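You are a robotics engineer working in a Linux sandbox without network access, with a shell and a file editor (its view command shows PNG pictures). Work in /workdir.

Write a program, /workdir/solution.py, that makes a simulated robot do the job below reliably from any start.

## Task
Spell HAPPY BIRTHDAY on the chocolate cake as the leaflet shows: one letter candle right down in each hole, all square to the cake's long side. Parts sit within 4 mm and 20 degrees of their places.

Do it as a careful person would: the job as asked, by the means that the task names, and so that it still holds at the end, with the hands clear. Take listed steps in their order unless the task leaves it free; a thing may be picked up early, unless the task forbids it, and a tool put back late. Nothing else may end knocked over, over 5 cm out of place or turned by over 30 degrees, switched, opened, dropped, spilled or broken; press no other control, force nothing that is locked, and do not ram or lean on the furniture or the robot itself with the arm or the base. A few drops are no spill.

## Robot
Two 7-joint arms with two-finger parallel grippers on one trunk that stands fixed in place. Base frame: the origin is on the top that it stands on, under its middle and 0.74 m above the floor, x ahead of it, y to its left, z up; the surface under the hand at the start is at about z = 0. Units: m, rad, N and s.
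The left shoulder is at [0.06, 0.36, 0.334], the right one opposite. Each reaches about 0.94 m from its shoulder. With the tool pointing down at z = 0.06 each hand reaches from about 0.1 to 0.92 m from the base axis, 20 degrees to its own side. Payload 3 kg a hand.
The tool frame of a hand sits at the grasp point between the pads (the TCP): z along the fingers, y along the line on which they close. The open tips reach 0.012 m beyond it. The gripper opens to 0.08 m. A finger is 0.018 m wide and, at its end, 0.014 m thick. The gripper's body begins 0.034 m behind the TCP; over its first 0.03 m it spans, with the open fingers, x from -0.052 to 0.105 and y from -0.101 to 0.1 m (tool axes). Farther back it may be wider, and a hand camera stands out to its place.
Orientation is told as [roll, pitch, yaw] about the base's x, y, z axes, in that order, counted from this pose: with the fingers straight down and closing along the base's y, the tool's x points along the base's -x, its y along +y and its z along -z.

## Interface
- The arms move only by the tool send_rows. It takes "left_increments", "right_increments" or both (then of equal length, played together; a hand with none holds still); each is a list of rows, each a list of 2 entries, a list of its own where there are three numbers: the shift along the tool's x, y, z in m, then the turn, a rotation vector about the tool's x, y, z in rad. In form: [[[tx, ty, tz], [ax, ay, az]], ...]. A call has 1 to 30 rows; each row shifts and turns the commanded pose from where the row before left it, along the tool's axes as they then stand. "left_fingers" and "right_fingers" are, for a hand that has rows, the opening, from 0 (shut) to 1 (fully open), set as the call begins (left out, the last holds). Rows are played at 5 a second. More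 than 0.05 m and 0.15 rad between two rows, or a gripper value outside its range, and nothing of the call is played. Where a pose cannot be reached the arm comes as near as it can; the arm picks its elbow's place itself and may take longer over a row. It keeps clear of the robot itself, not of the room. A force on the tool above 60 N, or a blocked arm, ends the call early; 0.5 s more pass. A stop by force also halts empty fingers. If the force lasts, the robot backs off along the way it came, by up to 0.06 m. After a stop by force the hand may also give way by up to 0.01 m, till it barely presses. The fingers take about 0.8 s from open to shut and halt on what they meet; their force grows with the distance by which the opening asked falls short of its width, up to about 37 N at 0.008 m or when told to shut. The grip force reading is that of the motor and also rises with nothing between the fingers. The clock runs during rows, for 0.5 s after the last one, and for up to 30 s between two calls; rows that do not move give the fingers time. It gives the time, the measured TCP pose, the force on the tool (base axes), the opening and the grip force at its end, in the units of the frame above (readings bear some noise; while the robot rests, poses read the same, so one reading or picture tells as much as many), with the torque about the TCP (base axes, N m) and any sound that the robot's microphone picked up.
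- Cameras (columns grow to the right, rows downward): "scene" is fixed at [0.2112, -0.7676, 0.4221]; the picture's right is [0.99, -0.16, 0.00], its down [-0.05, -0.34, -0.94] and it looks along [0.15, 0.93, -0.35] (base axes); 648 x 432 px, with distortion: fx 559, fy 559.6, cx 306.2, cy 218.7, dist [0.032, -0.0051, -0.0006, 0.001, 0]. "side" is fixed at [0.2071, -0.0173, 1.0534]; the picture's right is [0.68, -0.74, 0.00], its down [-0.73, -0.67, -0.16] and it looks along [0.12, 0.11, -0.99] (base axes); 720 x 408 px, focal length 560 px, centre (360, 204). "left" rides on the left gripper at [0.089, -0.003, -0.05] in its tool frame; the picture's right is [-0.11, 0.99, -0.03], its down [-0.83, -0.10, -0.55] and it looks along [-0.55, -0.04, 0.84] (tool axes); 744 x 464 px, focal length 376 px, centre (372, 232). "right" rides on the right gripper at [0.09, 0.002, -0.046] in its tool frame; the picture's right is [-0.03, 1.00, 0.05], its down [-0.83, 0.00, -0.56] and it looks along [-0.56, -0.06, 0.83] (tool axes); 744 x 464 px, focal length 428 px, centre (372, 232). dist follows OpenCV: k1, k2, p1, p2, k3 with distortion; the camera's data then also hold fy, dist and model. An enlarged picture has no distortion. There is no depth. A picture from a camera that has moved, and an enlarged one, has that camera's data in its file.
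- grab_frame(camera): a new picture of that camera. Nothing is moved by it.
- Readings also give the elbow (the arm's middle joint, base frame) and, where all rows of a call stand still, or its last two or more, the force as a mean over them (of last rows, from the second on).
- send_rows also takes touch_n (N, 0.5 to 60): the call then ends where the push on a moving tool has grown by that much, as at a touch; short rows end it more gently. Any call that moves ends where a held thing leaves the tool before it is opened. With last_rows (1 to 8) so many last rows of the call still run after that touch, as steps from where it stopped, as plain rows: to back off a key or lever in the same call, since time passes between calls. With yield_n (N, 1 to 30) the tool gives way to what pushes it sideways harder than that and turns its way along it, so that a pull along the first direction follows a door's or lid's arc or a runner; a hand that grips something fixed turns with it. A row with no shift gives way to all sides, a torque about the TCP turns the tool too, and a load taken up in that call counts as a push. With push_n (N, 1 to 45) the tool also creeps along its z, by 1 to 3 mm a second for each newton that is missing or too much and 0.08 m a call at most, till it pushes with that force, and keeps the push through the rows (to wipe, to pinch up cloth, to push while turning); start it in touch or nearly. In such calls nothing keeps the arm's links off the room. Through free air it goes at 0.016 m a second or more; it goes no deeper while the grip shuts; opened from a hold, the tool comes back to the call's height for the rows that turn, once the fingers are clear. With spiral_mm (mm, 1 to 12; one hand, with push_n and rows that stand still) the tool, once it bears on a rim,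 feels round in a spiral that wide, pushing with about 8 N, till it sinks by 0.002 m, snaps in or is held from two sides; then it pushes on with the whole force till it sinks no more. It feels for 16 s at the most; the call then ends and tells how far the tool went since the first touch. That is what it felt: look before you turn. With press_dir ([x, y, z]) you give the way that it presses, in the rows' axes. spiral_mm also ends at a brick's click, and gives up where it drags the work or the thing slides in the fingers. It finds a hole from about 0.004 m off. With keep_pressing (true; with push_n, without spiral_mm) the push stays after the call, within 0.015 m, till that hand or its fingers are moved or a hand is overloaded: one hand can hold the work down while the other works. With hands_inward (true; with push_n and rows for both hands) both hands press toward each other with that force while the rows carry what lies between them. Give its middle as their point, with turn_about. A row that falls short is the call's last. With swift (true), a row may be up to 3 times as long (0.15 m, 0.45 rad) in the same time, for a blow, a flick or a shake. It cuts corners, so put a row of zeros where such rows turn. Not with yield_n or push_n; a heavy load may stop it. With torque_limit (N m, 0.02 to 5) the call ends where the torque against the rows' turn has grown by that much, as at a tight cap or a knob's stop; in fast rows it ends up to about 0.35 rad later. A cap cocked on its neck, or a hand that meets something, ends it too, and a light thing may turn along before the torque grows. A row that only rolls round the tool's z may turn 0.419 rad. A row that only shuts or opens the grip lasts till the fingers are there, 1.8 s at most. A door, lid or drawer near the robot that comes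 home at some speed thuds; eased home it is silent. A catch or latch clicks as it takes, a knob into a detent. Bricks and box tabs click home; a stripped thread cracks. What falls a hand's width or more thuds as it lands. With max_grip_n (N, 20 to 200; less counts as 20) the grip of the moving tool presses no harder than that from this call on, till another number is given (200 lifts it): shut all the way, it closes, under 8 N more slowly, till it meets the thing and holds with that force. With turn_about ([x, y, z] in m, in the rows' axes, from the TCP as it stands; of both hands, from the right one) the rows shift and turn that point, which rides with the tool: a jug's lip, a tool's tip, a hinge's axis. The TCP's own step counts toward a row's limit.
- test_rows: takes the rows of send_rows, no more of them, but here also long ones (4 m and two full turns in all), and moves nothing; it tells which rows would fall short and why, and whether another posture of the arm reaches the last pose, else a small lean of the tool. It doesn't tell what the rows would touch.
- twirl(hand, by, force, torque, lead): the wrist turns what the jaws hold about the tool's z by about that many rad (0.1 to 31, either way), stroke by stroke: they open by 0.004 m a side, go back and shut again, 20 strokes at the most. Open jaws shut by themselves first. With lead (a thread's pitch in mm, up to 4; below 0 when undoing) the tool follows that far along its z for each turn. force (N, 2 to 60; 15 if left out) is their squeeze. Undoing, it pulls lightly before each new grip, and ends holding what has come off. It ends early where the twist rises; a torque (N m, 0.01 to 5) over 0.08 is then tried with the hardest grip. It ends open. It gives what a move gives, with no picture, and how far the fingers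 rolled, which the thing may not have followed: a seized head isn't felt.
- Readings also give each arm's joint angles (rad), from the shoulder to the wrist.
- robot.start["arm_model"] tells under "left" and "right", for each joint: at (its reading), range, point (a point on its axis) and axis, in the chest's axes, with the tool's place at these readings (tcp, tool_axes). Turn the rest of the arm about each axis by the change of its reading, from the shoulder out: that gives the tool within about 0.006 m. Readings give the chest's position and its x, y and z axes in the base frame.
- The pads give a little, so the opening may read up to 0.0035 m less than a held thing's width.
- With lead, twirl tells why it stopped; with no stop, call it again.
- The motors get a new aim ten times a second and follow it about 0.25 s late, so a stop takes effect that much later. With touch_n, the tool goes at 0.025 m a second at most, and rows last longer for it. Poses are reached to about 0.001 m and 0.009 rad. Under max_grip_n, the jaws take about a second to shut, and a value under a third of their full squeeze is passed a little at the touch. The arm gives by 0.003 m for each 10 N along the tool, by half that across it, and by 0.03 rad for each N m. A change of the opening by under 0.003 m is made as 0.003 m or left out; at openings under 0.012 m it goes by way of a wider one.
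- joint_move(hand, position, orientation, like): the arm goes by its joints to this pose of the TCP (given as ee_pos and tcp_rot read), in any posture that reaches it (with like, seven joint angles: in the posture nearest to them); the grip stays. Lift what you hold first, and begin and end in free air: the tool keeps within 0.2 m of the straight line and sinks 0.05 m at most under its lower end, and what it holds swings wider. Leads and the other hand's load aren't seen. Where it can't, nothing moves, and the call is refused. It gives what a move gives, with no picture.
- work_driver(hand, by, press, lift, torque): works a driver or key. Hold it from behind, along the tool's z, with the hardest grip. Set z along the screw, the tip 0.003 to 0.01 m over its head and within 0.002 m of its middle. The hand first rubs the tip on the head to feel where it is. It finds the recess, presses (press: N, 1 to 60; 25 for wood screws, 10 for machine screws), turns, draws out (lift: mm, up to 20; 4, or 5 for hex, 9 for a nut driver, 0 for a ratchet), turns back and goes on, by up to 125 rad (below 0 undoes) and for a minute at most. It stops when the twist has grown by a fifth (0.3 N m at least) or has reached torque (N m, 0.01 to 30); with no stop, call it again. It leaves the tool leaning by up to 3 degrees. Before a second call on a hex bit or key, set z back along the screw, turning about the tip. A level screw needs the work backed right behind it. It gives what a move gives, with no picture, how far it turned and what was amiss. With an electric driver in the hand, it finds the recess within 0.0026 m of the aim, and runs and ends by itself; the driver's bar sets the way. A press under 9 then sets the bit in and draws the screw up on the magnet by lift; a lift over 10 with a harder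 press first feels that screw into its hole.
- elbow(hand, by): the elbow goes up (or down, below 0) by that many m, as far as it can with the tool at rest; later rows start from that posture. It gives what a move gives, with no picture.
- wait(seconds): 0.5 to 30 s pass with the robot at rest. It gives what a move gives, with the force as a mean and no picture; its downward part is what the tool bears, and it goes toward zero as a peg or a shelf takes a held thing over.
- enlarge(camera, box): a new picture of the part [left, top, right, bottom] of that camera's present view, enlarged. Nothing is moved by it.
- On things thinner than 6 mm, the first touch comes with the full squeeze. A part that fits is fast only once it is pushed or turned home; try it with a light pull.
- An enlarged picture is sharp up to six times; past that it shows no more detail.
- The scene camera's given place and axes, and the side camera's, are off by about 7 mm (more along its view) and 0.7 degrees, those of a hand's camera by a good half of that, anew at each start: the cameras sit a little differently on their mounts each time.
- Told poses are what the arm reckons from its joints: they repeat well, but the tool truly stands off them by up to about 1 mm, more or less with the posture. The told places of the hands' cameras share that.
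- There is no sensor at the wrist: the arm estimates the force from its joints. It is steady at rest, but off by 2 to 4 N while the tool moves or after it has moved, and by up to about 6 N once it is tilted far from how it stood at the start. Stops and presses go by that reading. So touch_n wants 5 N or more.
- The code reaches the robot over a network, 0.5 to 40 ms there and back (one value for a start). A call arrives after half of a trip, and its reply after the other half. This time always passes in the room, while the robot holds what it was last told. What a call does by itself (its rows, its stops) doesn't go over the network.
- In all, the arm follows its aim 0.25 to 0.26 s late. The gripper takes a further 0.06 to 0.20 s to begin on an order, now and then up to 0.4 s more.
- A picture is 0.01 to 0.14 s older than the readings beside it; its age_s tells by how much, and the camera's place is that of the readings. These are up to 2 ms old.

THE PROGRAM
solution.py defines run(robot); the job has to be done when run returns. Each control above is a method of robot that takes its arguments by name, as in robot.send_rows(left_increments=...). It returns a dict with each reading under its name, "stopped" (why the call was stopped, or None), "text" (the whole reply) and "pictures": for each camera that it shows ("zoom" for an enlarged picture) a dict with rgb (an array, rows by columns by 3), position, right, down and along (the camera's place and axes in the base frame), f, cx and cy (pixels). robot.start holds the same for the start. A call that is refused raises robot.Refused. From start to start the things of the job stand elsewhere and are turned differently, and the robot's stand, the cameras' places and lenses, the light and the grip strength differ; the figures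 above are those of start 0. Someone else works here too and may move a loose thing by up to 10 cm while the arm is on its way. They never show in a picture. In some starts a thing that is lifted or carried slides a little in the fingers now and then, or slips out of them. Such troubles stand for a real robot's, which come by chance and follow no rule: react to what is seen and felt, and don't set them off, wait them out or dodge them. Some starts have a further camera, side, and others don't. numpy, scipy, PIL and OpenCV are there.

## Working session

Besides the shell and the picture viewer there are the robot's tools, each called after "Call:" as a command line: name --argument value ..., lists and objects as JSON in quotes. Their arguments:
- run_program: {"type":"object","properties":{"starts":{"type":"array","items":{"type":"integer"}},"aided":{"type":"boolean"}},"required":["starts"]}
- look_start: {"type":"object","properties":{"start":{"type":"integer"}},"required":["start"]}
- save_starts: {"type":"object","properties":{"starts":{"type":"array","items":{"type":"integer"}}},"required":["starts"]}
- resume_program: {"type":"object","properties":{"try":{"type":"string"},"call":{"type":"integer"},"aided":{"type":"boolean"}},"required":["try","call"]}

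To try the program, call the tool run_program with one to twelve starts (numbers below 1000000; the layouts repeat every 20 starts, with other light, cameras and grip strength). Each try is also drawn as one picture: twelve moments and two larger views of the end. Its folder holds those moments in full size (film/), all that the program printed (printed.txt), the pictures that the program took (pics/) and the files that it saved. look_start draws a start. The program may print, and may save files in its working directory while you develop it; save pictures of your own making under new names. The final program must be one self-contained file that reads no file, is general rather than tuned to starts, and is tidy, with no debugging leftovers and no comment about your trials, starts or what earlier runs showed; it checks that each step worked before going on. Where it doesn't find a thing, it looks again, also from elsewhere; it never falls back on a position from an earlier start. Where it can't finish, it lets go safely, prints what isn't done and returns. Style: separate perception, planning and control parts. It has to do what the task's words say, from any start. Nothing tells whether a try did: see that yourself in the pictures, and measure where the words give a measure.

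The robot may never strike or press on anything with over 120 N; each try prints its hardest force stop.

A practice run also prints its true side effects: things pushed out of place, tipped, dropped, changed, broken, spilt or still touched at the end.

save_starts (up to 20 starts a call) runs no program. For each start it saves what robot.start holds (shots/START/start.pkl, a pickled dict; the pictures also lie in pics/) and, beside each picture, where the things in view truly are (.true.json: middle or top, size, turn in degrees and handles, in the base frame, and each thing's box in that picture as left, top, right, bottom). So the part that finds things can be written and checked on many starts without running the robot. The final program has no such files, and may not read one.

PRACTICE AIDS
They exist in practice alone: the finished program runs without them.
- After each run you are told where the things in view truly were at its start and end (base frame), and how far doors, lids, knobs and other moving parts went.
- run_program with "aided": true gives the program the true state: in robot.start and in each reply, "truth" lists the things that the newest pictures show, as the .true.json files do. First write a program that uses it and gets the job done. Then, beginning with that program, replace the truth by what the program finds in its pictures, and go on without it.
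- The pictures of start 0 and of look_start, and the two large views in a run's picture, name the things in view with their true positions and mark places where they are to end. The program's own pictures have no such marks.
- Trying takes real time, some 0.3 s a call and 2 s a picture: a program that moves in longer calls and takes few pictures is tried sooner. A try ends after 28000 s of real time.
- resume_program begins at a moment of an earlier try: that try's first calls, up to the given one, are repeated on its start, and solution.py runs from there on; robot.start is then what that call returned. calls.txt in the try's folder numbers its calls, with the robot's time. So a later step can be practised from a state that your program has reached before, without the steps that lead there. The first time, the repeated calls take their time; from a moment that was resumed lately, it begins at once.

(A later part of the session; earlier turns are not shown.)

Call:
run_program --starts '[106,123,207,208,209,210,211,212,213,214,202,218]'

```text
start 106: the program ran to its end; ended at 730 s after 477 calls; force stops 0; side effects: none; picture: runs/031_start106/film.png
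truly, at the start (base frame, m): chocolate sheet cake middle [0.388, -0.062, 0.032], turned -70.0 degrees; letter h candle middle [0.438, -0.433, 0.033], turned -93.0 degrees; letter a candle middle [0.421, 0.187, 0.033], turned -77.0 degrees; letter p candle middle [0.362, -0.434, 0.033], turned -97.0 degrees; letter p candle middle [0.348, 0.173, 0.033], turned -88.0 degrees; letter y candle middle [0.4, 0.304, 0.033], turned -91.0 degrees; letter b candle middle [0.273, 0.159, 0.033], turned -74.0 degrees; letter i candle middle [0.439, -0.491, 0.033], turned -86.0 degrees; letter r candle middle [0.283, -0.378, 0.033], turned -90.0 degrees; letter t candle middle [0.409, 0.246, 0.033], turned -84.0 degrees; letter h candle middle [0.326, 0.289, 0.033], turned -81.0 degrees; letter d candle middle [0.433, -0.37, 0.033], turned -75.0 degrees; letter a candle middle [0.357, -0.374, 0.033], turned -79.0 degrees; letter y candle middle [0.338, 0.23, 0.033], turned -70.0 degrees; birthday greeting leaflet middle [0.638, -0.075, 0.128], turned -88.0 degrees; small candle stand middle [0.362, -0.436, 0.008], turned -87.0 degrees
truly, at the end (base frame, m): chocolate sheet cake middle [0.388, -0.062, 0.032], turned -70.0 degrees; letter h candle middle [0.398, 0.005, 0.069], turned -69.0 degrees; letter a candle middle [0.407, -0.022, 0.069], turned -70.0 degrees; letter p candle middle [0.427, -0.079, 0.069], turned -74.0 degrees; letter p candle middle [0.418, -0.05, 0.069], turned -70.0 degrees; letter y candle middle [0.44, -0.108, 0.069], turned -70.0 degrees; letter b candle middle [0.322, 0.027, 0.069], turned -70.0 degrees; letter i candle middle [0.332, -0.003, 0.069], turned -70.0 degrees; letter r candle middle [0.342, -0.03, 0.069], turned -70.0 degrees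; letter t candle middle [0.352, -0.058, 0.069], turned -70.0 degrees; letter h candle middle [0.362, -0.087, 0.069], turned -71.0 degrees; letter d candle middle [0.373, -0.115, 0.069], turned -71.0 degrees; letter a candle middle [0.385, -0.144, 0.069], turned -71.0 degrees; letter y candle middle [0.394, -0.173, 0.069], turned -71.0 degrees
HAPPY BIRTHDAY stands on the cake.

start 123: the program ran to its end; ended at 776 s after 508 calls; force stops 0; side effects: none; picture: runs/031_start123/film.png
truly, at the start (base frame, m): chocolate sheet cake middle [0.304, 0.025, 0.037], turned -52.0 degrees; letter h candle middle [0.378, -0.332, 0.037], turned -121.0 degrees; letter a candle middle [0.431, 0.291, 0.037], turned -96.0 degrees; letter p candle middle [0.307, -0.296, 0.037], turned -125.0 degrees; letter p candle middle [0.355, 0.302, 0.037], turned -107.0 degrees; letter y candle middle [0.451, 0.413, 0.037], turned -110.0 degrees; letter b candle middle [0.277, 0.313, 0.037], turned -93.0 degrees; letter i candle middle [0.35, -0.385, 0.037], turned -114.0 degrees; letter r candle middle [0.262, -0.205, 0.037], turned -118.0 degrees; letter t candle middle [0.44, 0.354, 0.037], turned -103.0 degrees; letter h candle middle [0.373, 0.424, 0.037], turned -100.0 degrees; letter d candle middle [0.404, -0.272, 0.037], turned -105.0 degrees; letter a candle middle [0.332, -0.238, 0.037], turned -109.0 degrees; letter y candle middle [0.364, 0.362, 0.037], turned -89.0 degrees; large candle stand middle [0.363, 0.363, 0.012], turned -98.0 degrees; birthday greeting leaflet middle [0.604, 0.005, 0.131], turned -97.0 degrees
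truly, at the end (base frame, m): chocolate sheet cake middle [0.304, 0.025, 0.037], turned -52.0 degrees; letter h candle middle [0.293, 0.094, 0.075], turned -53.0 degrees; letter a candle middle [0.312, 0.069, 0.075], turned -52.0 degrees; letter p candle middle [0.33, 0.045, 0.075], turned -51.0 degrees; letter p candle middle [0.349, 0.021, 0.075], turned -54.0 degrees; letter y candle middle [0.368, -0.004, 0.075], turned -52.0 degrees; letter b candle middle [0.21, 0.092, 0.075], turned -54.0 degrees; letter i candle middle [0.229, 0.066, 0.075], turned -53.0 degrees; letter r candle middle [0.249, 0.042, 0.075], turned -51.0 degrees; letter t candle middle [0.267, 0.017, 0.075], turned -52.0 degrees; letter h candle middle [0.287, -0.008, 0.075], turned -51.0 degrees; letter d candle middle [0.306, -0.033, 0.075], turned -53.0 degrees; letter a candle middle [0.326, -0.059, 0.075], turned -53.0 degrees; letter y candle middle [0.346, -0.082, 0.075], turned -52.0 degrees
HAPPY BIRTHDAY stands on the cake.

start 207: the program ran to its end; ended at 786 s after 505 calls; force stops 0; side effects: none; picture: runs/031_start207/film.png
truly, at the start (base frame, m): chocolate sheet cake middle [0.306, 0.039, 0.03], turned -1.0 degrees; letter h candle middle [0.492, -0.313, 0.031], turned -99.0 degrees; letter a candle middle [0.409, 0.362, 0.031], turned -79.0 degrees; letter p candle middle [0.417, -0.306, 0.031], turned -100.0 degrees; letter p candle middle [0.332, 0.35, 0.031], turned -90.0 degrees; letter y candle middle [0.388, 0.482, 0.031], turned -93.0 degrees; letter b candle middle [0.255, 0.337, 0.031], turned -76.0 degrees; letter i candle middle [0.489, -0.375, 0.031], turned -92.0 degrees; letter r candle middle [0.343, -0.239, 0.031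], turned -96.0 degrees; letter t candle middle [0.399, 0.423, 0.031], turned -86.0 degrees; letter h candle middle [0.311, 0.47, 0.031], turned -83.0 degrees; letter d candle middle [0.497, -0.249, 0.031], turned -82.0 degrees; letter a candle middle [0.421, -0.244, 0.031], turned -85.0 degrees; letter y candle middle [0.322, 0.408, 0.031], turned -72.0 degrees; birthday greeting leaflet middle [0.62, 0.113, 0.125], turned -84.0 degrees; small candle stand middle [0.416, -0.307, 0.006], turned -93.0 degrees
truly, at the end (base frame, m): chocolate sheet cake middle [0.306, 0.039, 0.03], turned -1.0 degrees; letter h candle middle [0.245, 0.073, 0.068], turned -1.0 degrees; letter a candle middle [0.275, 0.072, 0.068], turned -1.0 degrees; letter p candle middle [0.306, 0.073, 0.068], turned -1.0 degrees; letter p candle middle [0.337, 0.072, 0.068], turned -1.0 degrees; letter y candle middle [0.37, 0.071, 0.068], turned -1.0 degrees; letter b candle middle [0.196, 0.008, 0.068], turned 0.0 degrees; letter i candle middle [0.227, 0.008, 0.068], turned -1.0 degrees; letter r candle middle [0.259, 0.007, 0.068], turned -2.0 degrees; letter t candle middle [0.29, 0.007, 0.068], turned -1.0 degrees; letter h candle middle [0.322, 0.006, 0.068], turned -1.0 degrees; letter d candle middle [0.352, 0.005, 0.068], turned -1.0 degrees; letter a candle middle [0.383, 0.005, 0.068], turned -1.0 degrees; letter y candle middle [0.414, 0.004, 0.068], turned -1.0 degrees
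HAPPY BIRTHDAY stands on the cake.

start 208: the program ran to its end; ended at 4123 s after 2076 calls; force stops 0; side effects: none; picture: runs/031_start208/film.png
truly, at the start (base frame, m): chocolate sheet cake middle [0.347, -0.054, 0.026], turned -82.0 degrees; letter h candle middle [0.347, -0.375, 0.026], turned -107.0 degrees; letter a candle middle [0.408, 0.219, 0.026], turned -108.0 degrees; letter p candle middle [0.278, -0.36, 0.026], turned -111.0 degrees; letter p candle middle [0.341, 0.243, 0.026], turned -119.0 degrees; letter y candle middle [0.446, 0.325, 0.026], turned -122.0 degrees; letter b candle middle [0.273, 0.268, 0.026], turned -105.0 degrees; letter i candle middle [0.338, -0.43, 0.026], turned -106.0 degrees; letter r candle middle [0.217, -0.29, 0.026], turned -104.0 degrees; letter t candle middle [0.361, 0.295, 0.026], turned 80.0 degrees; letter h candle middle [0.379, 0.349, 0.026], turned -112.0 degrees; letter d candle middle [0.358, -0.317, 0.026], turned -89.0 degrees; letter a candle middle [0.286, -0.303, 0.026], turned -93.0 degrees; letter y candle middle [0.428, 0.273, 0.026], turned 64.0 degrees; birthday greeting leaflet middle [0.604, -0.021, 0.123], turned -92.0 degrees; small candle stand middle [0.277, -0.361, 0.003], turned -101.0 degrees
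truly, at the end (base frame, m): chocolate sheet cake middle [0.347, -0.054, 0.026], turned -82.0 degrees; letter h candle middle [0.346, -0.375, 0.026], turned -107.0 degrees; letter a candle middle [0.374, -0.022, 0.061], turned -81.0 degrees; letter p candle middle [0.278, -0.359, 0.026], turned -111.0 degrees; letter p candle middle [0.378, -0.049, 0.061], turned -83.0 degrees; letter y candle middle [0.444, 0.326, 0.026], turned -122.0 degrees; letter b candle middle [0.272, 0.268, 0.026], turned -105.0 degrees; letter i candle middle [0.338, -0.43, 0.026], turned -106.0 degrees; letter r candle middle [0.217, -0.29, 0.026], turned -104.0 degrees; letter t candle middle [0.358, 0.296, 0.026], turned 80.0 degrees; letter h candle middle [0.369, 0.007, 0.061], turned -81.0 degrees; letter d candle middle [0.357, -0.316, 0.026], turned -89.0 degrees; letter a candle middle [0.286, -0.303, 0.026], turned -93.0 degrees; letter y candle middle [0.427, 0.273, 0.026], turned 64.0 degrees
Setback: the left arm fell short: stopped in row 2 (left hand): the force on the tool changed by as much as was asked; the commanded pose now lies on the row's line, as far along as the tool got
Setback: the right arm fell short: stopped in row 3 (right hand): the force on the tool changed by as much as was asked; the commanded pose now lies on the row's line, as far along as the tool got
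Setback: the spike of the H doesn't show clearly
Setback: the spike of the H doesn't show clearly
Setback: the spike of the H doesn't show clearly
Setback: the left arm fell short: stopped in row 2 (left hand): the force on the tool changed by as much as was asked; the commanded pose now lies on the row's line, as far along as the tool got
Setback: the A is no longer where it was
Setback: the left arm fell short: stopped in row 2 (left hand): the force on the tool changed by as much as was asked; the commanded pose now lies on the row's line, as far along as the tool got
Setback: the left arm fell short: stopped in row 2 (left hand): the force on the tool changed by as much as was asked; the commanded pose now lies on the row's line, as far along as the tool got
Setback: the A isn't in its hole
Setback: no A was found within reach
Setback: no A was found within reach
Setback: no A was found within reach
Setback: no P was found within reach
Setback: no P was found within reach
Setback: the spike of the P doesn't show clearly
Setback: the left arm fell short: stopped in row 2 (left hand): the force on the tool changed by as much as was asked; the commanded pose now lies on the row's line, as far along as the tool got
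Setback: the P is no longer where it was
Setback: the left arm fell short: out of reach
Setback: the left arm fell short: out of reach
Setback: no P was found within reach
Setback: the left arm fell short: stopped in row 2 (left hand): the force on the tool changed by as much as was asked; the commanded pose now lies on the row's line, as far along as the tool got
Setback: the left arm fell short: stopped in row 2 (left hand): the force on the tool changed by as much as was asked; the commanded pose now lies on the row's line, as far along as the tool got
Setback: the P is no longer where it was
Not set: A (place 2), P (place 4), Y (place 5), B (place 6), I (place 7), R (place 8), T (place 9), H (place 10), D (place 11), A (place 12), Y (place 13)

start 209: the program ran to its end; ended at 1135 s after 707 calls; force stops 0; side effects: none; picture: runs/031_start209/film.png
truly, at the start (base frame, m): chocolate sheet cake middle [0.32, -0.093, 0.036], turned -93.0 degrees; letter h candle middle [0.328, -0.444, 0.037], turned -102.0 degrees; letter a candle middle [0.397, 0.122, 0.037], turned -95.0 degrees; letter p candle middle [0.249, -0.433, 0.037], turned -106.0 degrees; letter p candle middle [0.321, 0.132, 0.037], turned -106.0 degrees; letter y candle middle [0.414, 0.245, 0.037], turned -109.0 degrees; letter b candle middle [0.244, 0.141, 0.037], turned -109.0 degrees; letter i candle middle [0.319, -0.504, 0.037], turned -95.0 degrees; letter r candle middle [0.176, -0.363, 0.037], turned -99.0 degrees; letter t candle middle [0.405, 0.185, 0.037], turned -102.0 degrees; letter h candle middle [0.336, 0.254, 0.037], turned -99.0 degrees; letter d candle middle [0.332, -0.378, 0.037], turned -84.0 degrees; letter a candle middle [0.253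, -0.371, 0.037], turned -88.0 degrees; letter y candle middle [0.329, 0.192, 0.037], turned -88.0 degrees; birthday greeting leaflet middle [0.555, -0.181, 0.131], turned -100.0 degrees; small candle stand middle [0.248, -0.435, 0.012], turned -96.0 degrees
truly, at the end (base frame, m): chocolate sheet cake middle [0.32, -0.093, 0.036], turned -93.0 degrees; letter h candle middle [0.286, -0.106, 0.075], turned -93.0 degrees; letter a candle middle [0.356, -0.064, 0.075], turned -92.0 degrees; letter p candle middle [0.352, -0.125, 0.075], turned -94.0 degrees; letter p candle middle [0.353, -0.094, 0.075], turned -93.0 degrees; letter y candle middle [0.349, -0.158, 0.075], turned -94.0 degrees; letter b candle middle [0.292, 0.02, 0.075], turned -93.0 degrees; letter i candle middle [0.291, -0.012, 0.075], turned -93.0 degrees; letter r candle middle [0.289, -0.043, 0.075], turned -92.0 degrees; letter t candle middle [0.288, -0.076, 0.075], turned -93.0 degrees; letter h candle middle [0.357, -0.033, 0.075], turned -93.0 degrees; letter d candle middle [0.284, -0.137, 0.075], turned -94.0 degrees; letter a candle middle [0.281, -0.169, 0.075], turned -92.0 degrees; letter y candle middle [0.28, -0.202, 0.075], turned -92.0 degrees
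Setback: the right arm fell short: out of reach
Setback: the left arm fell short: out of reach
Setback: the left arm can't get down to the R
Setback: the left arm can't get down to the R
Setback: the left arm can't get down to the R
Setback: the left arm fell short: out of reach
Setback: no R was found within reach
Setback: the right arm can't get down to the H
HAPPY BIRTHDAY stands on the cake.

start 210: the program ran to its end; ended at 912 s after 582 calls; force stops 0; side effects: none; picture: runs/031_start210/film.png
truly, at the start (base frame, m): chocolate sheet cake middle [0.289, -0.072, 0.031], turned 159.0 degrees; letter h candle middle [0.45, -0.327, 0.032], turned -98.0 degrees; letter a candle middle [0.35, 0.21, 0.032], turned -120.0 degrees; letter p candle middle [0.374, -0.323, 0.032], turned -102.0 degrees; letter p candle middle [0.276, 0.225, 0.032], turned -110.0 degrees; letter y candle middle [0.373, 0.327, 0.032], turned -113.0 degrees; letter b candle middle [0.201, 0.239, 0.032], turned -96.0 degrees; letter i candle middle [0.447, -0.385, 0.032], turned -96.0 degrees; letter r candle middle [0.299, -0.26, 0.032], turned -95.0 degrees; letter t candle middle [0.361, 0.27, 0.032], turned -106.0 degrees; letter h candle middle [0.299, 0.341, 0.032], turned -103.0 degrees; letter d candle middle [0.45, -0.264, 0.032], turned -80.0 degrees; letter a candle middle [0.374, -0.262, 0.032], turned -84.0 degrees; letter y candle middle [0.288, 0.282, 0.032], turned -92.0 degrees; birthday greeting leaflet middle [0.585, -0.073, 0.127], turned -85.0 degrees; small candle stand middle [0.373, -0.324, 0.007], turned -92.0 degrees
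truly, at the end (base frame, m): chocolate sheet cake middle [0.289, -0.072, 0.031], turned 159.0 degrees; letter h candle middle [0.334, -0.125, 0.068], turned 159.0 degrees; letter a candle middle [0.306, -0.114, 0.068], turned 160.0 degrees; letter p candle middle [0.25, -0.092, 0.068], turned 159.0 degrees; letter p candle middle [0.278, -0.102, 0.068], turned 160.0 degrees; letter y candle middle [0.22, -0.079, 0.068], turned 158.0 degrees; letter b candle middle [0.4, -0.08, 0.068], turned 159.0 degrees; letter i candle middle [0.371, -0.069, 0.068], turned 158.0 degrees; letter r candle middle [0.344, -0.059, 0.068], turned 158.0 degrees; letter t candle middle [0.314, -0.046, 0.068], turned 158.0 degrees; letter h candle middle [0.286, -0.036, 0.068], turned 158.0 degrees; letter d candle middle [0.259, -0.025, 0.068], turned 158.0 degrees; letter a candle middle [0.23, -0.013, 0.068], turned 159.0 degrees; letter y candle middle [0.203, -0.003, 0.068], turned 159.0 degrees
HAPPY BIRTHDAY stands on the cake.

start 211: the program ran to its end; ended at 850 s after 535 calls; force stops 0; side effects: none; picture: runs/031_start211/film.png
truly, at the start (base frame, m): chocolate sheet cake middle [0.338, 0.022, 0.032], turned -91.0 degrees; letter h candle middle [0.441, -0.265, 0.033], turned -104.0 degrees; letter a candle middle [0.4, 0.34, 0.033], turned -63.0 degrees; letter p candle middle [0.373, -0.253, 0.033], turned -107.0 degrees; letter p candle middle [0.336, 0.311, 0.033], turned -79.0 degrees; letter y candle middle [0.354, 0.443, 0.033], turned -77.0 degrees; letter b candle middle [0.272, 0.28, 0.033], turned -60.0 degrees; letter i candle middle [0.434, -0.319, 0.033], turned -97.0 degrees; letter r candle middle [0.309, -0.188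, 0.033], turned -100.0 degrees; letter t candle middle [0.375, 0.392, 0.033], turned -70.0 degrees; letter h candle middle [0.287, 0.411, 0.033], turned -67.0 degrees; letter d candle middle [0.45, -0.206, 0.033], turned -86.0 degrees; letter a candle middle [0.381, -0.197, 0.033], turned -89.0 degrees; letter y candle middle [0.314, 0.36, 0.033], turned -56.0 degrees; small candle stand middle [0.372, -0.255, 0.01], turned -97.0 degrees; birthday greeting leaflet middle [0.631, 0.141, 0.13], turned -85.0 degrees
truly, at the end (base frame, m): chocolate sheet cake middle [0.338, 0.022, 0.032], turned -91.0 degrees; letter h candle middle [0.369, 0.078, 0.067], turned -91.0 degrees; letter a candle middle [0.307, -0.05, 0.067], turned -91.0 degrees; letter p candle middle [0.369, 0.023, 0.067], turned -91.0 degrees; letter p candle middle [0.369, -0.006, 0.067], turned -91.0 degrees; letter y candle middle [0.306, -0.078, 0.067], turned -91.0 degrees; letter b candle middle [0.309, 0.123, 0.067], turned -90.0 degrees; letter i candle middle [0.309, 0.093, 0.067], turned -90.0 degrees; letter r candle middle [0.308, 0.066, 0.067], turned -91.0 degrees; letter t candle middle [0.308, 0.037, 0.067], turned -91.0 degrees; letter h candle middle [0.307, 0.007, 0.067], turned -90.0 degrees; letter d candle middle [0.307, -0.02, 0.067], turned -91.0 degrees; letter a candle middle [0.369, 0.051, 0.067], turned -91.0 degrees; letter y candle middle [0.369, -0.036, 0.067], turned -90.0 degrees
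Setback: the spike of the H doesn't show clearly
HAPPY BIRTHDAY stands on the cake.

start 212: the program ran to its end; ended at 851 s after 535 calls; force stops 0; side effects: none; picture: runs/031_start212/film.png
truly, at the start (base frame, m): chocolate sheet cake middle [0.285, 0.028, 0.028], turned -95.0 degrees; letter h candle middle [0.393, -0.323, 0.029], turned -95.0 degrees; letter a candle middle [0.346, 0.27, 0.029], turned -79.0 degrees; letter p candle middle [0.316, -0.322, 0.029], turned -99.0 degrees; letter p candle middle [0.271, 0.259, 0.029], turned -90.0 degrees; letter y candle middle [0.33, 0.389, 0.029], turned -93.0 degrees; letter b candle middle [0.195, 0.247, 0.029], turned -76.0 degrees; letter i candle middle [0.394, -0.385, 0.029], turned -88.0 degrees; letter r candle middle [0.238, -0.262, 0.029], turned -90.0 degrees; letter t candle middle [0.339, 0.329, 0.029], turned -86.0 degrees; letter h candle middle [0.254, 0.378, 0.029], turned -83.0 degrees; letter d candle middle [0.39, -0.26, 0.029], turned -77.0 degrees; letter a candle middle [0.313, -0.261, 0.029], turned -81.0 degrees; letter y candle middle [0.263, 0.317, 0.029], turned -72.0 degrees; birthday greeting leaflet middle [0.563, -0.018, 0.124], turned -84.0 degrees; large candle stand middle [0.262, 0.318, 0.004], turned -81.0 degrees
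truly, at the end (base frame, m): chocolate sheet cake middle [0.285, 0.028, 0.028], turned -95.0 degrees; letter h candle middle [0.252, 0.015, 0.066], turned -95.0 degrees; letter a candle middle [0.247, -0.045, 0.066], turned -96.0 degrees; letter p candle middle [0.315, -0.004, 0.066], turned -94.0 degrees; letter p candle middle [0.318, 0.026, 0.066], turned -95.0 degrees; letter y candle middle [0.243, -0.077, 0.066], turned -95.0 degrees; letter b candle middle [0.261, 0.138, 0.066], turned -95.0 degrees; letter i candle middle [0.259, 0.106, 0.066], turned -95.0 degrees; letter r candle middle [0.257, 0.077, 0.066], turned -95.0 degrees; letter t candle middle [0.255, 0.047, 0.066], turned -95.0 degrees; letter h candle middle [0.324, 0.087, 0.066], turned -95.0 degrees; letter d candle middle [0.249, -0.014, 0.066], turned -94.0 degrees; letter a candle middle [0.321, 0.055, 0.066], turned -95.0 degrees; letter y candle middle [0.314, -0.035, 0.066], turned -94.0 degrees
HAPPY BIRTHDAY stands on the cake.

start 213: the program ran to its end; ended at 794 s after 507 calls; force stops 0; side effects: none; picture: runs/031_start213/film.png
truly, at the start (base frame, m): chocolate sheet cake middle [0.291, 0.062, 0.027], turned -53.0 degrees; letter h candle middle [0.427, -0.245, 0.027], turned -59.0 degrees; letter a candle middle [0.407, 0.329, 0.027], turned -92.0 degrees; letter p candle middle [0.368, -0.286, 0.027], turned -63.0 degrees; letter p candle middle [0.335, 0.334, 0.027], turned -103.0 degrees; letter y candle middle [0.416, 0.443, 0.027], turned -106.0 degrees; letter b candle middle [0.261, 0.339, 0.027], turned -94.0 degrees; letter i candle middle [0.461, -0.29, 0.027], turned -54.0 degrees; letter r candle middle [0.274, -0.284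, 0.027], turned -56.0 degrees; letter t candle middle [0.41, 0.387, 0.027], turned -99.0 degrees; letter h candle middle [0.341, 0.448, 0.027], turned -96.0 degrees; letter d candle middle [0.391, -0.196, 0.027], turned -41.0 degrees; letter a candle middle [0.334, -0.239, 0.027], turned -45.0 degrees; letter y candle middle [0.34, 0.39, 0.027], turned -85.0 degrees; birthday greeting leaflet middle [0.591, 0.117, 0.124], turned -95.0 degrees; large candle stand middle [0.338, 0.391, 0.004], turned -94.0 degrees
truly, at the end (base frame, m): chocolate sheet cake middle [0.291, 0.062, 0.027], turned -53.0 degrees; letter h candle middle [0.281, 0.127, 0.062], turned -52.0 degrees; letter a candle middle [0.298, 0.103, 0.062], turned -53.0 degrees; letter p candle middle [0.316, 0.081, 0.062], turned -52.0 degrees; letter p candle middle [0.333, 0.058, 0.062], turned -53.0 degrees; letter y candle middle [0.351, 0.033, 0.062], turned -53.0 degrees; letter b candle middle [0.204, 0.125, 0.062], turned -53.0 degrees; letter i candle middle [0.222, 0.102, 0.062], turned -53.0 degrees; letter r candle middle [0.239, 0.078, 0.062], turned -52.0 degrees; letter t candle middle [0.258, 0.054, 0.062], turned -53.0 degrees; letter h candle middle [0.275, 0.03, 0.062], turned -53.0 degrees; letter d candle middle [0.292, 0.008, 0.062], turned -53.0 degrees; letter a candle middle [0.311, -0.016, 0.062], turned -53.0 degrees; letter y candle middle [0.329, -0.039, 0.062], turned -53.0 degrees
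HAPPY BIRTHDAY stands on the cake.

start 214: the program ran to its end; ended at 749 s after 484 calls; force stops 0; side effects: none; picture: runs/031_start214/film.png
truly, at the start (base frame, m): chocolate sheet cake middle [0.388, -0.002, 0.028], turned -86.0 degrees; letter h candle middle [0.433, -0.327, 0.029], turned -87.0 degrees; letter a candle middle [0.375, 0.24, 0.028], turned -108.0 degrees; letter p candle middle [0.359, -0.336, 0.028], turned -91.0 degrees; letter p candle middle [0.306, 0.265, 0.028], turned -119.0 degrees; letter y candle middle [0.417, 0.351, 0.028], turned -122.0 degrees; letter b candle middle [0.234, 0.29, 0.029], turned -106.0 degrees; letter i candle middle [0.442, -0.384, 0.029], turned -80.0 degrees; letter r candle middle [0.275, -0.288, 0.028], turned -84.0 degrees; letter t candle middle [0.395, 0.297, 0.028], turned -115.0 degrees; letter h candle middle [0.344, 0.377, 0.029], turned -112.0 degrees; letter d candle middle [0.423, -0.264, 0.028], turned -69.0 degrees; letter a candle middle [0.35, -0.276, 0.028], turned -73.0 degrees; letter y candle middle [0.326, 0.319, 0.028], turned -101.0 degrees; birthday greeting leaflet middle [0.615, 0.05, 0.124], turned -84.0 degrees; small candle stand middle [0.359, -0.337, 0.004], turned -81.0 degrees
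truly, at the end (base frame, m): chocolate sheet cake middle [0.388, -0.002, 0.028], turned -86.0 degrees; letter h candle middle [0.415, 0.061, 0.065], turned -85.0 degrees; letter a candle middle [0.418, 0.031, 0.065], turned -85.0 degrees; letter p candle middle [0.422, -0.029, 0.065], turned -86.0 degrees; letter p candle middle [0.421, 0.001, 0.065], turned -85.0 degrees; letter y candle middle [0.424, -0.061, 0.065], turned -86.0 degrees; letter b candle middle [0.349, 0.102, 0.065], turned -86.0 degrees; letter i candle middle [0.351, 0.071, 0.065], turned -86.0 degrees; letter r candle middle [0.352, 0.04, 0.065], turned -84.0 degrees; letter t candle middle [0.355, 0.011, 0.065], turned -86.0 degrees; letter h candle middle [0.357, -0.019, 0.065], turned -85.0 degrees; letter d candle middle [0.36, -0.049, 0.065], turned -86.0 degrees; letter a candle middle [0.363, -0.081, 0.065], turned -86.0 degrees; letter y candle middle [0.364, -0.111, 0.065], turned -86.0 degrees
HAPPY BIRTHDAY stands on the cake.

start 202: the program ran to its end; ended at 912 s after 578 calls; force stops 0; side effects: none; picture: runs/031_start202/film.png
truly, at the start (base frame, m): chocolate sheet cake middle [0.286, -0.051, 0.036], turned -98.0 degrees; letter h candle middle [0.341, -0.342, 0.036], turned -97.0 degrees; letter a candle middle [0.372, 0.276, 0.036], turned -86.0 degrees; letter p candle middle [0.267, -0.339, 0.036], turned -101.0 degrees; letter p candle middle [0.299, 0.274, 0.036], turned -97.0 degrees; letter y candle middle [0.37, 0.394, 0.036], turned -100.0 degrees; letter b candle middle [0.223, 0.27, 0.036], turned -83.0 degrees; letter i candle middle [0.34, -0.4, 0.036], turned -90.0 degrees; letter r candle middle [0.192, -0.278, 0.036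], turned -94.0 degrees; letter t candle middle [0.37, 0.336, 0.036], turned -93.0 degrees; letter h candle middle [0.292, 0.391, 0.036], turned -90.0 degrees; letter d candle middle [0.342, -0.279, 0.036], turned -79.0 degrees; letter a candle middle [0.266, -0.279, 0.036], turned -83.0 degrees; letter y candle middle [0.297, 0.331, 0.036], turned -79.0 degrees; birthday greeting leaflet middle [0.553, -0.03, 0.132], turned -96.0 degrees; small candle stand middle [0.266, -0.34, 0.012], turned -91.0 degrees
truly, at the end (base frame, m): chocolate sheet cake middle [0.286, -0.051, 0.036], turned -98.0 degrees; letter h candle middle [0.327, 0.004, 0.072], turned -99.0 degrees; letter a candle middle [0.244, -0.121, 0.072], turned -99.0 degrees; letter p candle middle [0.313, -0.085, 0.073], turned -99.0 degrees; letter p candle middle [0.317, -0.055, 0.072], turned -98.0 degrees; letter y candle middle [0.308, -0.115, 0.072], turned -98.0 degrees; letter b candle middle [0.269, 0.059, 0.072], turned -98.0 degrees; letter i candle middle [0.265, 0.028, 0.072], turned -98.0 degrees; letter r candle middle [0.261, -0.001, 0.072], turned -98.0 degrees; letter t candle middle [0.256, -0.031, 0.072], turned -98.0 degrees; letter h candle middle [0.252, -0.061, 0.072], turned -99.0 degrees; letter d candle middle [0.247, -0.091, 0.072], turned -97.0 degrees; letter a candle middle [0.323, -0.027, 0.072], turned -99.0 degrees; letter y candle middle [0.24, -0.151, 0.072], turned -99.0 degrees
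Setback: the right arm can't get down to the I
HAPPY BIRTHDAY stands on the cake.

start 218: the program ran to its end; ended at 893 s after 556 calls; force stops 0; side effects: none; picture: runs/031_start218/film.png
truly, at the start (base frame, m): chocolate sheet cake middle [0.36, 0.051, 0.033], turned -74.0 degrees; letter h candle middle [0.453, -0.307, 0.034], turned -77.0 degrees; letter a candle middle [0.374, 0.282, 0.034], turned -105.0 degrees; letter p candle middle [0.388, -0.327, 0.034], turned -81.0 degrees; letter p candle middle [0.307, 0.297, 0.034], turned -111.0 degrees; letter y candle middle [0.398, 0.389, 0.034], turned -114.0 degrees; letter b candle middle [0.239, 0.311, 0.034], turned -97.0 degrees; letter i candle middle [0.471, -0.357, 0.034], turned -70.0 degrees; letter r candle middle [0.305, -0.297, 0.034], turned -74.0 degrees; letter t candle middle [0.385, 0.337, 0.034], turned -107.0 degrees; letter h candle middle [0.328, 0.403, 0.034], turned -104.0 degrees; letter d candle middle [0.435, -0.252, 0.034], turned -59.0 degrees; letter a candle middle [0.371, -0.275, 0.034], turned -63.0 degrees; letter y candle middle [0.319, 0.348, 0.034], turned -93.0 degrees; birthday greeting leaflet middle [0.609, 0.014, 0.132], turned -84.0 degrees; large candle stand middle [0.318, 0.35, 0.012], turned -102.0 degrees
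truly, at the end (base frame, m): chocolate sheet cake middle [0.36, 0.049, 0.033], turned -74.0 degrees; letter h candle middle [0.374, 0.11, 0.067], turned -75.0 degrees; letter a candle middle [0.351, -0.025, 0.067], turned -74.0 degrees; letter p candle middle [0.389, 0.058, 0.067], turned -74.0 degrees; letter p candle middle [0.396, 0.031, 0.067], turned -74.0 degrees; letter y candle middle [0.404, 0.005, 0.067], turned -75.0 degrees; letter b candle middle [0.306, 0.136, 0.067], turned -74.0 degrees; letter i candle middle [0.312, 0.109, 0.067], turned -74.0 degrees; letter r candle middle [0.32, 0.082, 0.067], turned -75.0 degrees; letter t candle middle [0.328, 0.054, 0.067], turned -74.0 degrees; letter h candle middle [0.336, 0.029, 0.067], turned -74.0 degrees; letter d candle middle [0.343, 0.002, 0.067], turned -74.0 degrees; letter a candle middle [0.382, 0.083, 0.067], turned -75.0 degrees; letter y candle middle [0.358, -0.051, 0.067], turned -74.0 degrees
Setback: the fingers didn't close on the I
Setback: the I is no longer where it was
HAPPY BIRTHDAY stands on the cake.
```

```bash
cd /workdir; ls; wc -l src/*; F='s/ +/ /g; s/^ ?([0-9]+) [0-9]+ [0-9]+\/ ?[0-9]+/\1/; s/array//g'; grep -E 'SETBACK|PICK|  cake |hole|rings|confirm|seated|locate_held' runs/031_start208/log.txt | sed -E "$F" | cut -c1-220 | head -70
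```

```text
build.sh
pics
runs
shots
solution.py
src
start0
tmp
   138 src/a_head.py
   234 src/b_models.py
    73 src/c1_pic.py
   139 src/c2_cake.py
   274 src/c3_candle.py
    92 src/c4_stand.py
    36 src/c5_fallen.py
   222 src/d_plan.py
   395 src/e_choose.py
   122 src/f_control.py
   401 src/g_job.py
  2126 total
21 cake [350.023 -57.116 64.239] -80.4 0.9448 [([-29.6, 18.5, 5.7]), ([-1. , 1.6, -2.8])]
48 cake [347.573 -53.993 54.128] -80.9 0.9521 [([ 6.1, -6.8, 8. ]), ([ 2. , -1.8, 6.4])]
71 PICK 0 H left [ 0.379 0.351 -0.002] w 9 tilt 0.0 1.43 [-0.841 -0.698 1.048 2.904 0.847 0.837 -2.506]
77 confirm H sup 0.49 [] tip [ 5.1 -11.2 0.2] mid [ 5.1 -12.5 0.2] rot [1.8 0. 1.8] 
79 confirm H sup 0.58 [] tip [ 2.4 -2.6 0.4] mid [ 2.5 -4.6 0.3] rot [ 2.6 -0. 5.6] 
80 SETBACK Setback the left arm fell short: stopped in row 2 (left hand): the force on the tool changed by as much as was asked; the commanded pose now lies on the row's line, as far along as the tool got [([-1.946, -0.0
82 PICK 0 H right [ 0.363 0.349 -0.002] w 9 tilt 12.0 1.68 [ 0.862 0.801 0.401 1.392 -0.338 0.807 -3.135]
89 confirm H sup 0.68 [] tip [-4.9 13.9 -1.2] mid [-5. 15.1 -1.2] rot [-1.5 -0.3 -6.8] 
91 confirm H sup 0.79 [] tip [-0.5 -1. -0. ] mid [-0.5 -0.3 -0. ] rot [-0.9 0.1 -0.8] 
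98 hole 0 True top [-0.787 0.733 1.555 2.538 -0.958 0.7 -3.368] watch [ 0.464 -0.183 -0.054 2.49 0.379 0.897 -2.034] [-0.202 0.164 0.211]
102 rings right 6 of 5 [0.7 0.9 1.8] [-2.1 2. -2. ]
102 locate_held H sup 0.65 [0.95] tip [-1.7 0.2 -0.9] mid [ 0.2 0.3 -0.9] rot [-0.2 2.5 -0.1] 
104 rings right 3 of 3 [1.3 0.8 1.7] [-0.9 1.9 -1.4]
105 rings left 3 of 5 [ 1.1 1.6 -1.4] [-10.3 3.4 4.6]
105 locate_held H sup 0.57 [0.45 0.94] tip [-5.2 0.5 0.6] mid [-2.4 0.2 0.5] rot [ 0.3 3.7 -0.4] 
109 SETBACK Setback the right arm fell short: stopped in row 3 (right hand): the force on the tool changed by as much as was asked; the commanded pose now lies on the row's line, as far along as the tool got [([ 0.496, -
115 hole 0 True top [-0.845 0.719 1.597 2.55 -0.934 0.771 -3.403] watch [ 0.447 -0.229 -0.095 2.633 0.604 0.805 -2.073] [-0.254 0.13 0.173]
119 rings right 6 of 5 [0.8 0.7 1.7] [-1.6 1.7 -1. ]
119 locate_held H sup 0.87 [0.96] tip [ 2.3 -0.1 0.5] mid [3.1 0.1 0.5] rot [-0.4 0.9 -0.3] 
121 rings right 5 of 4 [1.2 0.6 1.1] [-1. 1.6 -1.1]
122 rings left 4 of 5 [ 1.8 -0.3 -2.4] [-13.4 2.1 10.4]
122 locate_held H sup 0.54 [0.36 0.89] tip [-0. 0.2 -0.9] mid [-0.4 0.3 -1. ] rot [-0.1 -0.5 0.3] 
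122 locate_held H sup 0.54 [0.36 0.89] tip [-0. 0.2 -0.9] mid [-0.4 0.3 -1. ] rot [-0.1 -0.5 0.3] 
122 hole 0 True top [-0.845 0.719 1.597 2.55 -0.934 0.771 -3.403] watch [ 0.151 -1.361 0.606 2.885 0.669 1.428 -0.651] [-0.245 -0.158 0.31 ]
125 rings left 0 of 1 [ 1.8 -0.3 -2.4] [-13.4 2.1 10.4]
125 locate_held H sup 0.54 [0.36 0.89] tip [-0. 0.2 -0.9] mid [-0.4 0.3 -1. ] rot [-0.1 -0.5 0.3] 
125 locate_held H sup 0.54 [0.36 0.89] tip [-0. 0.2 -0.9] mid [-0.4 0.3 -1. ] rot [-0.1 -0.5 0.3] 
125 hole 0 True top [-0.845 0.719 1.597 2.55 -0.934 0.771 -3.403] watch [ 0.151 -1.361 0.606 2.885 0.669 1.428 -0.651] [-0.245 -0.158 0.31 ]
127 rings left 0 of 1 [ 1.8 -0.3 -2.4] [-13.4 2.1 10.4]
127 locate_held H sup 0.54 [0.36 0.89] tip [-0. 0.2 -0.9] mid [-0.4 0.3 -1. ] rot [-0.1 -0.5 0.3] 
127 locate_held H sup 0.54 [0.36 0.89] tip [-0. 0.2 -0.9] mid [-0.4 0.3 -1. ] rot [-0.1 -0.5 0.3] 
127 hole 0 True top [-0.845 0.719 1.597 2.55 -0.934 0.771 -3.403] watch [ 0.551 -0.152 -0.103 2.458 0.377 0.884 -1.996] [-0.202 0.164 0.211]
131 rings left 3 of 5 [ 0.8 1.3 -1.9] [-9.2 2.3 4.6]
131 locate_held H sup 0.53 [0.38 0.8 0.93] tip [ 0.8 0. -1.6] mid [ 0.1 0.2 -1.6] rot [-0.3 -0.9 -0.1] 
131 locate_held H sup 0.52 [0.38 0.79 0.93] tip [ 0.8 0. -1.6] mid [ 0.1 0.2 -1.6] rot [-0.3 -0.9 -0.1] 
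131 SETBACK Setback the spike of the H doesn't show clearly [([ 0.538, -0.152, -0.089, 2.459, 0.377, 0.883, -1.998]), ([-0.616, 0.712, 1.285, 2.534, -1.103, 0.616, -3.311])]
137 hole 0 True top [-0.67 0.661 1.517 2.475 -0.874 0.738 -3.377] watch [ 0.195 -0.36 0.167 2.665 0.482 0.87 -1.957] [-0.231 0.119 0.211]
140 rings right 6 of 4 [0.6 1. 1.4] [-2.1 1.1 -1.5]
140 locate_held H sup 0.96 [0.96] tip [ 2.6 -0.6 -0.2] mid [ 3.4 -0.3 -0.2] rot [-0.4 1. 0.2] 
142 rings right 3 of 2 [0.9 1. 1.7] [-1.1 1. 0. ]
143 rings left 2 of 4 [ 1.1 2. -0.3] [-8.4 3.1 1.1]
143 locate_held H sup 0.54 [0.99 0.68] tip [-0.8 -0.1 5.3] mid [-0.9 0. 5.3] rot [-0.2 -0.1 0.8] 
143 locate_held H sup 0.53 [0.42 0.97] tip [-0.9 -0. 1.7] mid [-0.7 -0.1 1.7] rot [0.2 0.3 0.1] 
143 hole 0 True top [-0.67 0.661 1.517 2.475 -0.874 0.738 -3.377] watch [ 0.373 -0.083 0.023 2.365 0.353 0.984 -2.226] [-0.163 0.202 0.211]
145 rings left 1 of 3 [0.8 2.4 0.2] [-7.7 2.5 -0.8]
145 locate_held H sup 0.44 [0.11 0.94 0.69] tip [ 1.7 -1.3 -0.7] mid [ 1.4 -0.4 -0.7] rot [-1.2 -0.4 -1.1] 
145 locate_held H sup 0.44 [0.11 0.94 0.69] tip [ 1.7 -1.3 -0.7] mid [ 1.4 -0.4 -0.7] rot [-1.2 -0.4 -1.1] 
145 hole 0 True top [-0.67 0.661 1.517 2.475 -0.874 0.738 -3.377] watch [ 0.145 -0.467 0.129 2.85 0.716 0.809 -2.034] [-0.276 0.075 0.173]
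147 rings left 5 of 5 [ 4.2 -9.6 10.3] [-17. -12.8 -70. ]
147 locate_held H sup 0.33 [0.23 0.95 0.84 0.15] tip [ 2.5 -1.9 -1.8] mid [ 1.5 -0.7 -1.8] rot [-1.6 -1.4 -1.8] 
147 locate_held H sup 0.33 [0.23 0.95 0.84 0.15] tip [ 2.5 -1.9 -1.8] mid [ 1.5 -0.7 -1.8] rot [-1.6 -1.4 -1.8] 
147 hole 0 True top [-0.67 0.661 1.517 2.475 -0.874 0.738 -3.377] watch [ 0.373 -0.083 0.023 2.365 0.353 0.984 -2.226] [-0.163 0.202 0.211]
149 rings left 2 of 3 [ 0.8 2.5 -0.4] [-9.2 2.9 0.6]
149 locate_held H sup 0.37 [0.21 0.97 0.83 0.16 0.78] tip [ 2.6 -1.9 -1.8] mid [ 1.6 -0.8 -1.8] rot [-1.5 -1.4 -2.4] 
149 locate_held H sup 0.37 [0.21 0.97 0.83 0.16 0.78] tip [ 2.6 -1.9 -1.8] mid [ 1.6 -0.8 -1.8] rot [-1.5 -1.4 -2.4] 
149 SETBACK Setback the spike of the H doesn't show clearly [([ 0.346, -0.08 , 0.049, 2.361, 0.353, 0.991, -2.229]), ([-0.44 , 0.689, 1.213, 2.456, -1.042, 0.599, -3.283])]
167 cake [347.873 -54.04 54.128] -80.9 0.9521 [([0., 0., 0.]), ([0., 0., 0.])]
315 SETBACK OutOfView too few views were within reach [([-0.449, -0.867, 0.995, 2.847, 0.881, 1.054, 1.454]), ([ 0.147, -0.696, 0.003, 1.995, 0. , 1.504, 0.002])]
315 SETBACK OutOfView too few views were within reach [([-0.449, -0.867, 0.995, 2.847, 0.881, 1.054, 1.454]), ([ 0.147, -0.696, 0.003, 1.995, 0. , 1.504, 0.002])]
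341 SETBACK Refusal the right arm refused a move: it found no way there; nothing moved [([ 0.131, -0.702, 0.01 , 2. , 0.01 , 1.501, -0.007]), ([-0.527, -0.082, 0.97 , 2.295, -0.342, 1.166, -1.813])]
345 hole 0 True top [-0.929 0.761 1.628 2.585 -0.974 0.794 -3.416] watch [ 0.313 -0.198 0.083 2.6 0.659 0.807 -2.073] [-0.254 0.13 0.173]
349 rings right 6 of 5 [0.9 0.6 1.8] [-2. 2.8 -1.4]
349 locate_held H sup 0.87 [0.95] tip [ 2.3 -0.1 0.1] mid [2.9 0.1 0.1] rot [-0.4 0.9 -0.2] 
351 rings right 4 of 5 [1.8 1. 1.4] [-0.7 2. -0.2]
352 rings left 4 of 5 [ 2.3 -0.7 -2.9] [-12.3 3. 11.1]
352 locate_held H sup 0.50 [0.33 0.71] tip [-0.5 0.6 -1.7] mid [-0.6 0.6 -1.7] rot [ 0. -0.2 0.1] 
352 locate_held H sup 0.50 [0.33 0.71] tip [-0.5 0.6 -1.7] mid [-0.6 0.6 -1.7] rot [ 0. -0.2 0.1] 
352 hole 0 True top [-0.929 0.761 1.628 2.585 -0.974 0.794 -3.416] watch [ 0.215 -1.258 0.61 2.856 0.645 1.344 -0.574] [-0.245 -0.158 0.31 ]
355 rings left 1 of 2 [-0. 2.6 0.2] [-9.8 0. -0.8]
355 locate_held H sup 0.30 [0.19 0.61 0.96] tip [ 3. -1.9 -2.4] mid [ 5.9 -0.1 -2.6] rot [-2.4 3.8 -1.9] 
```

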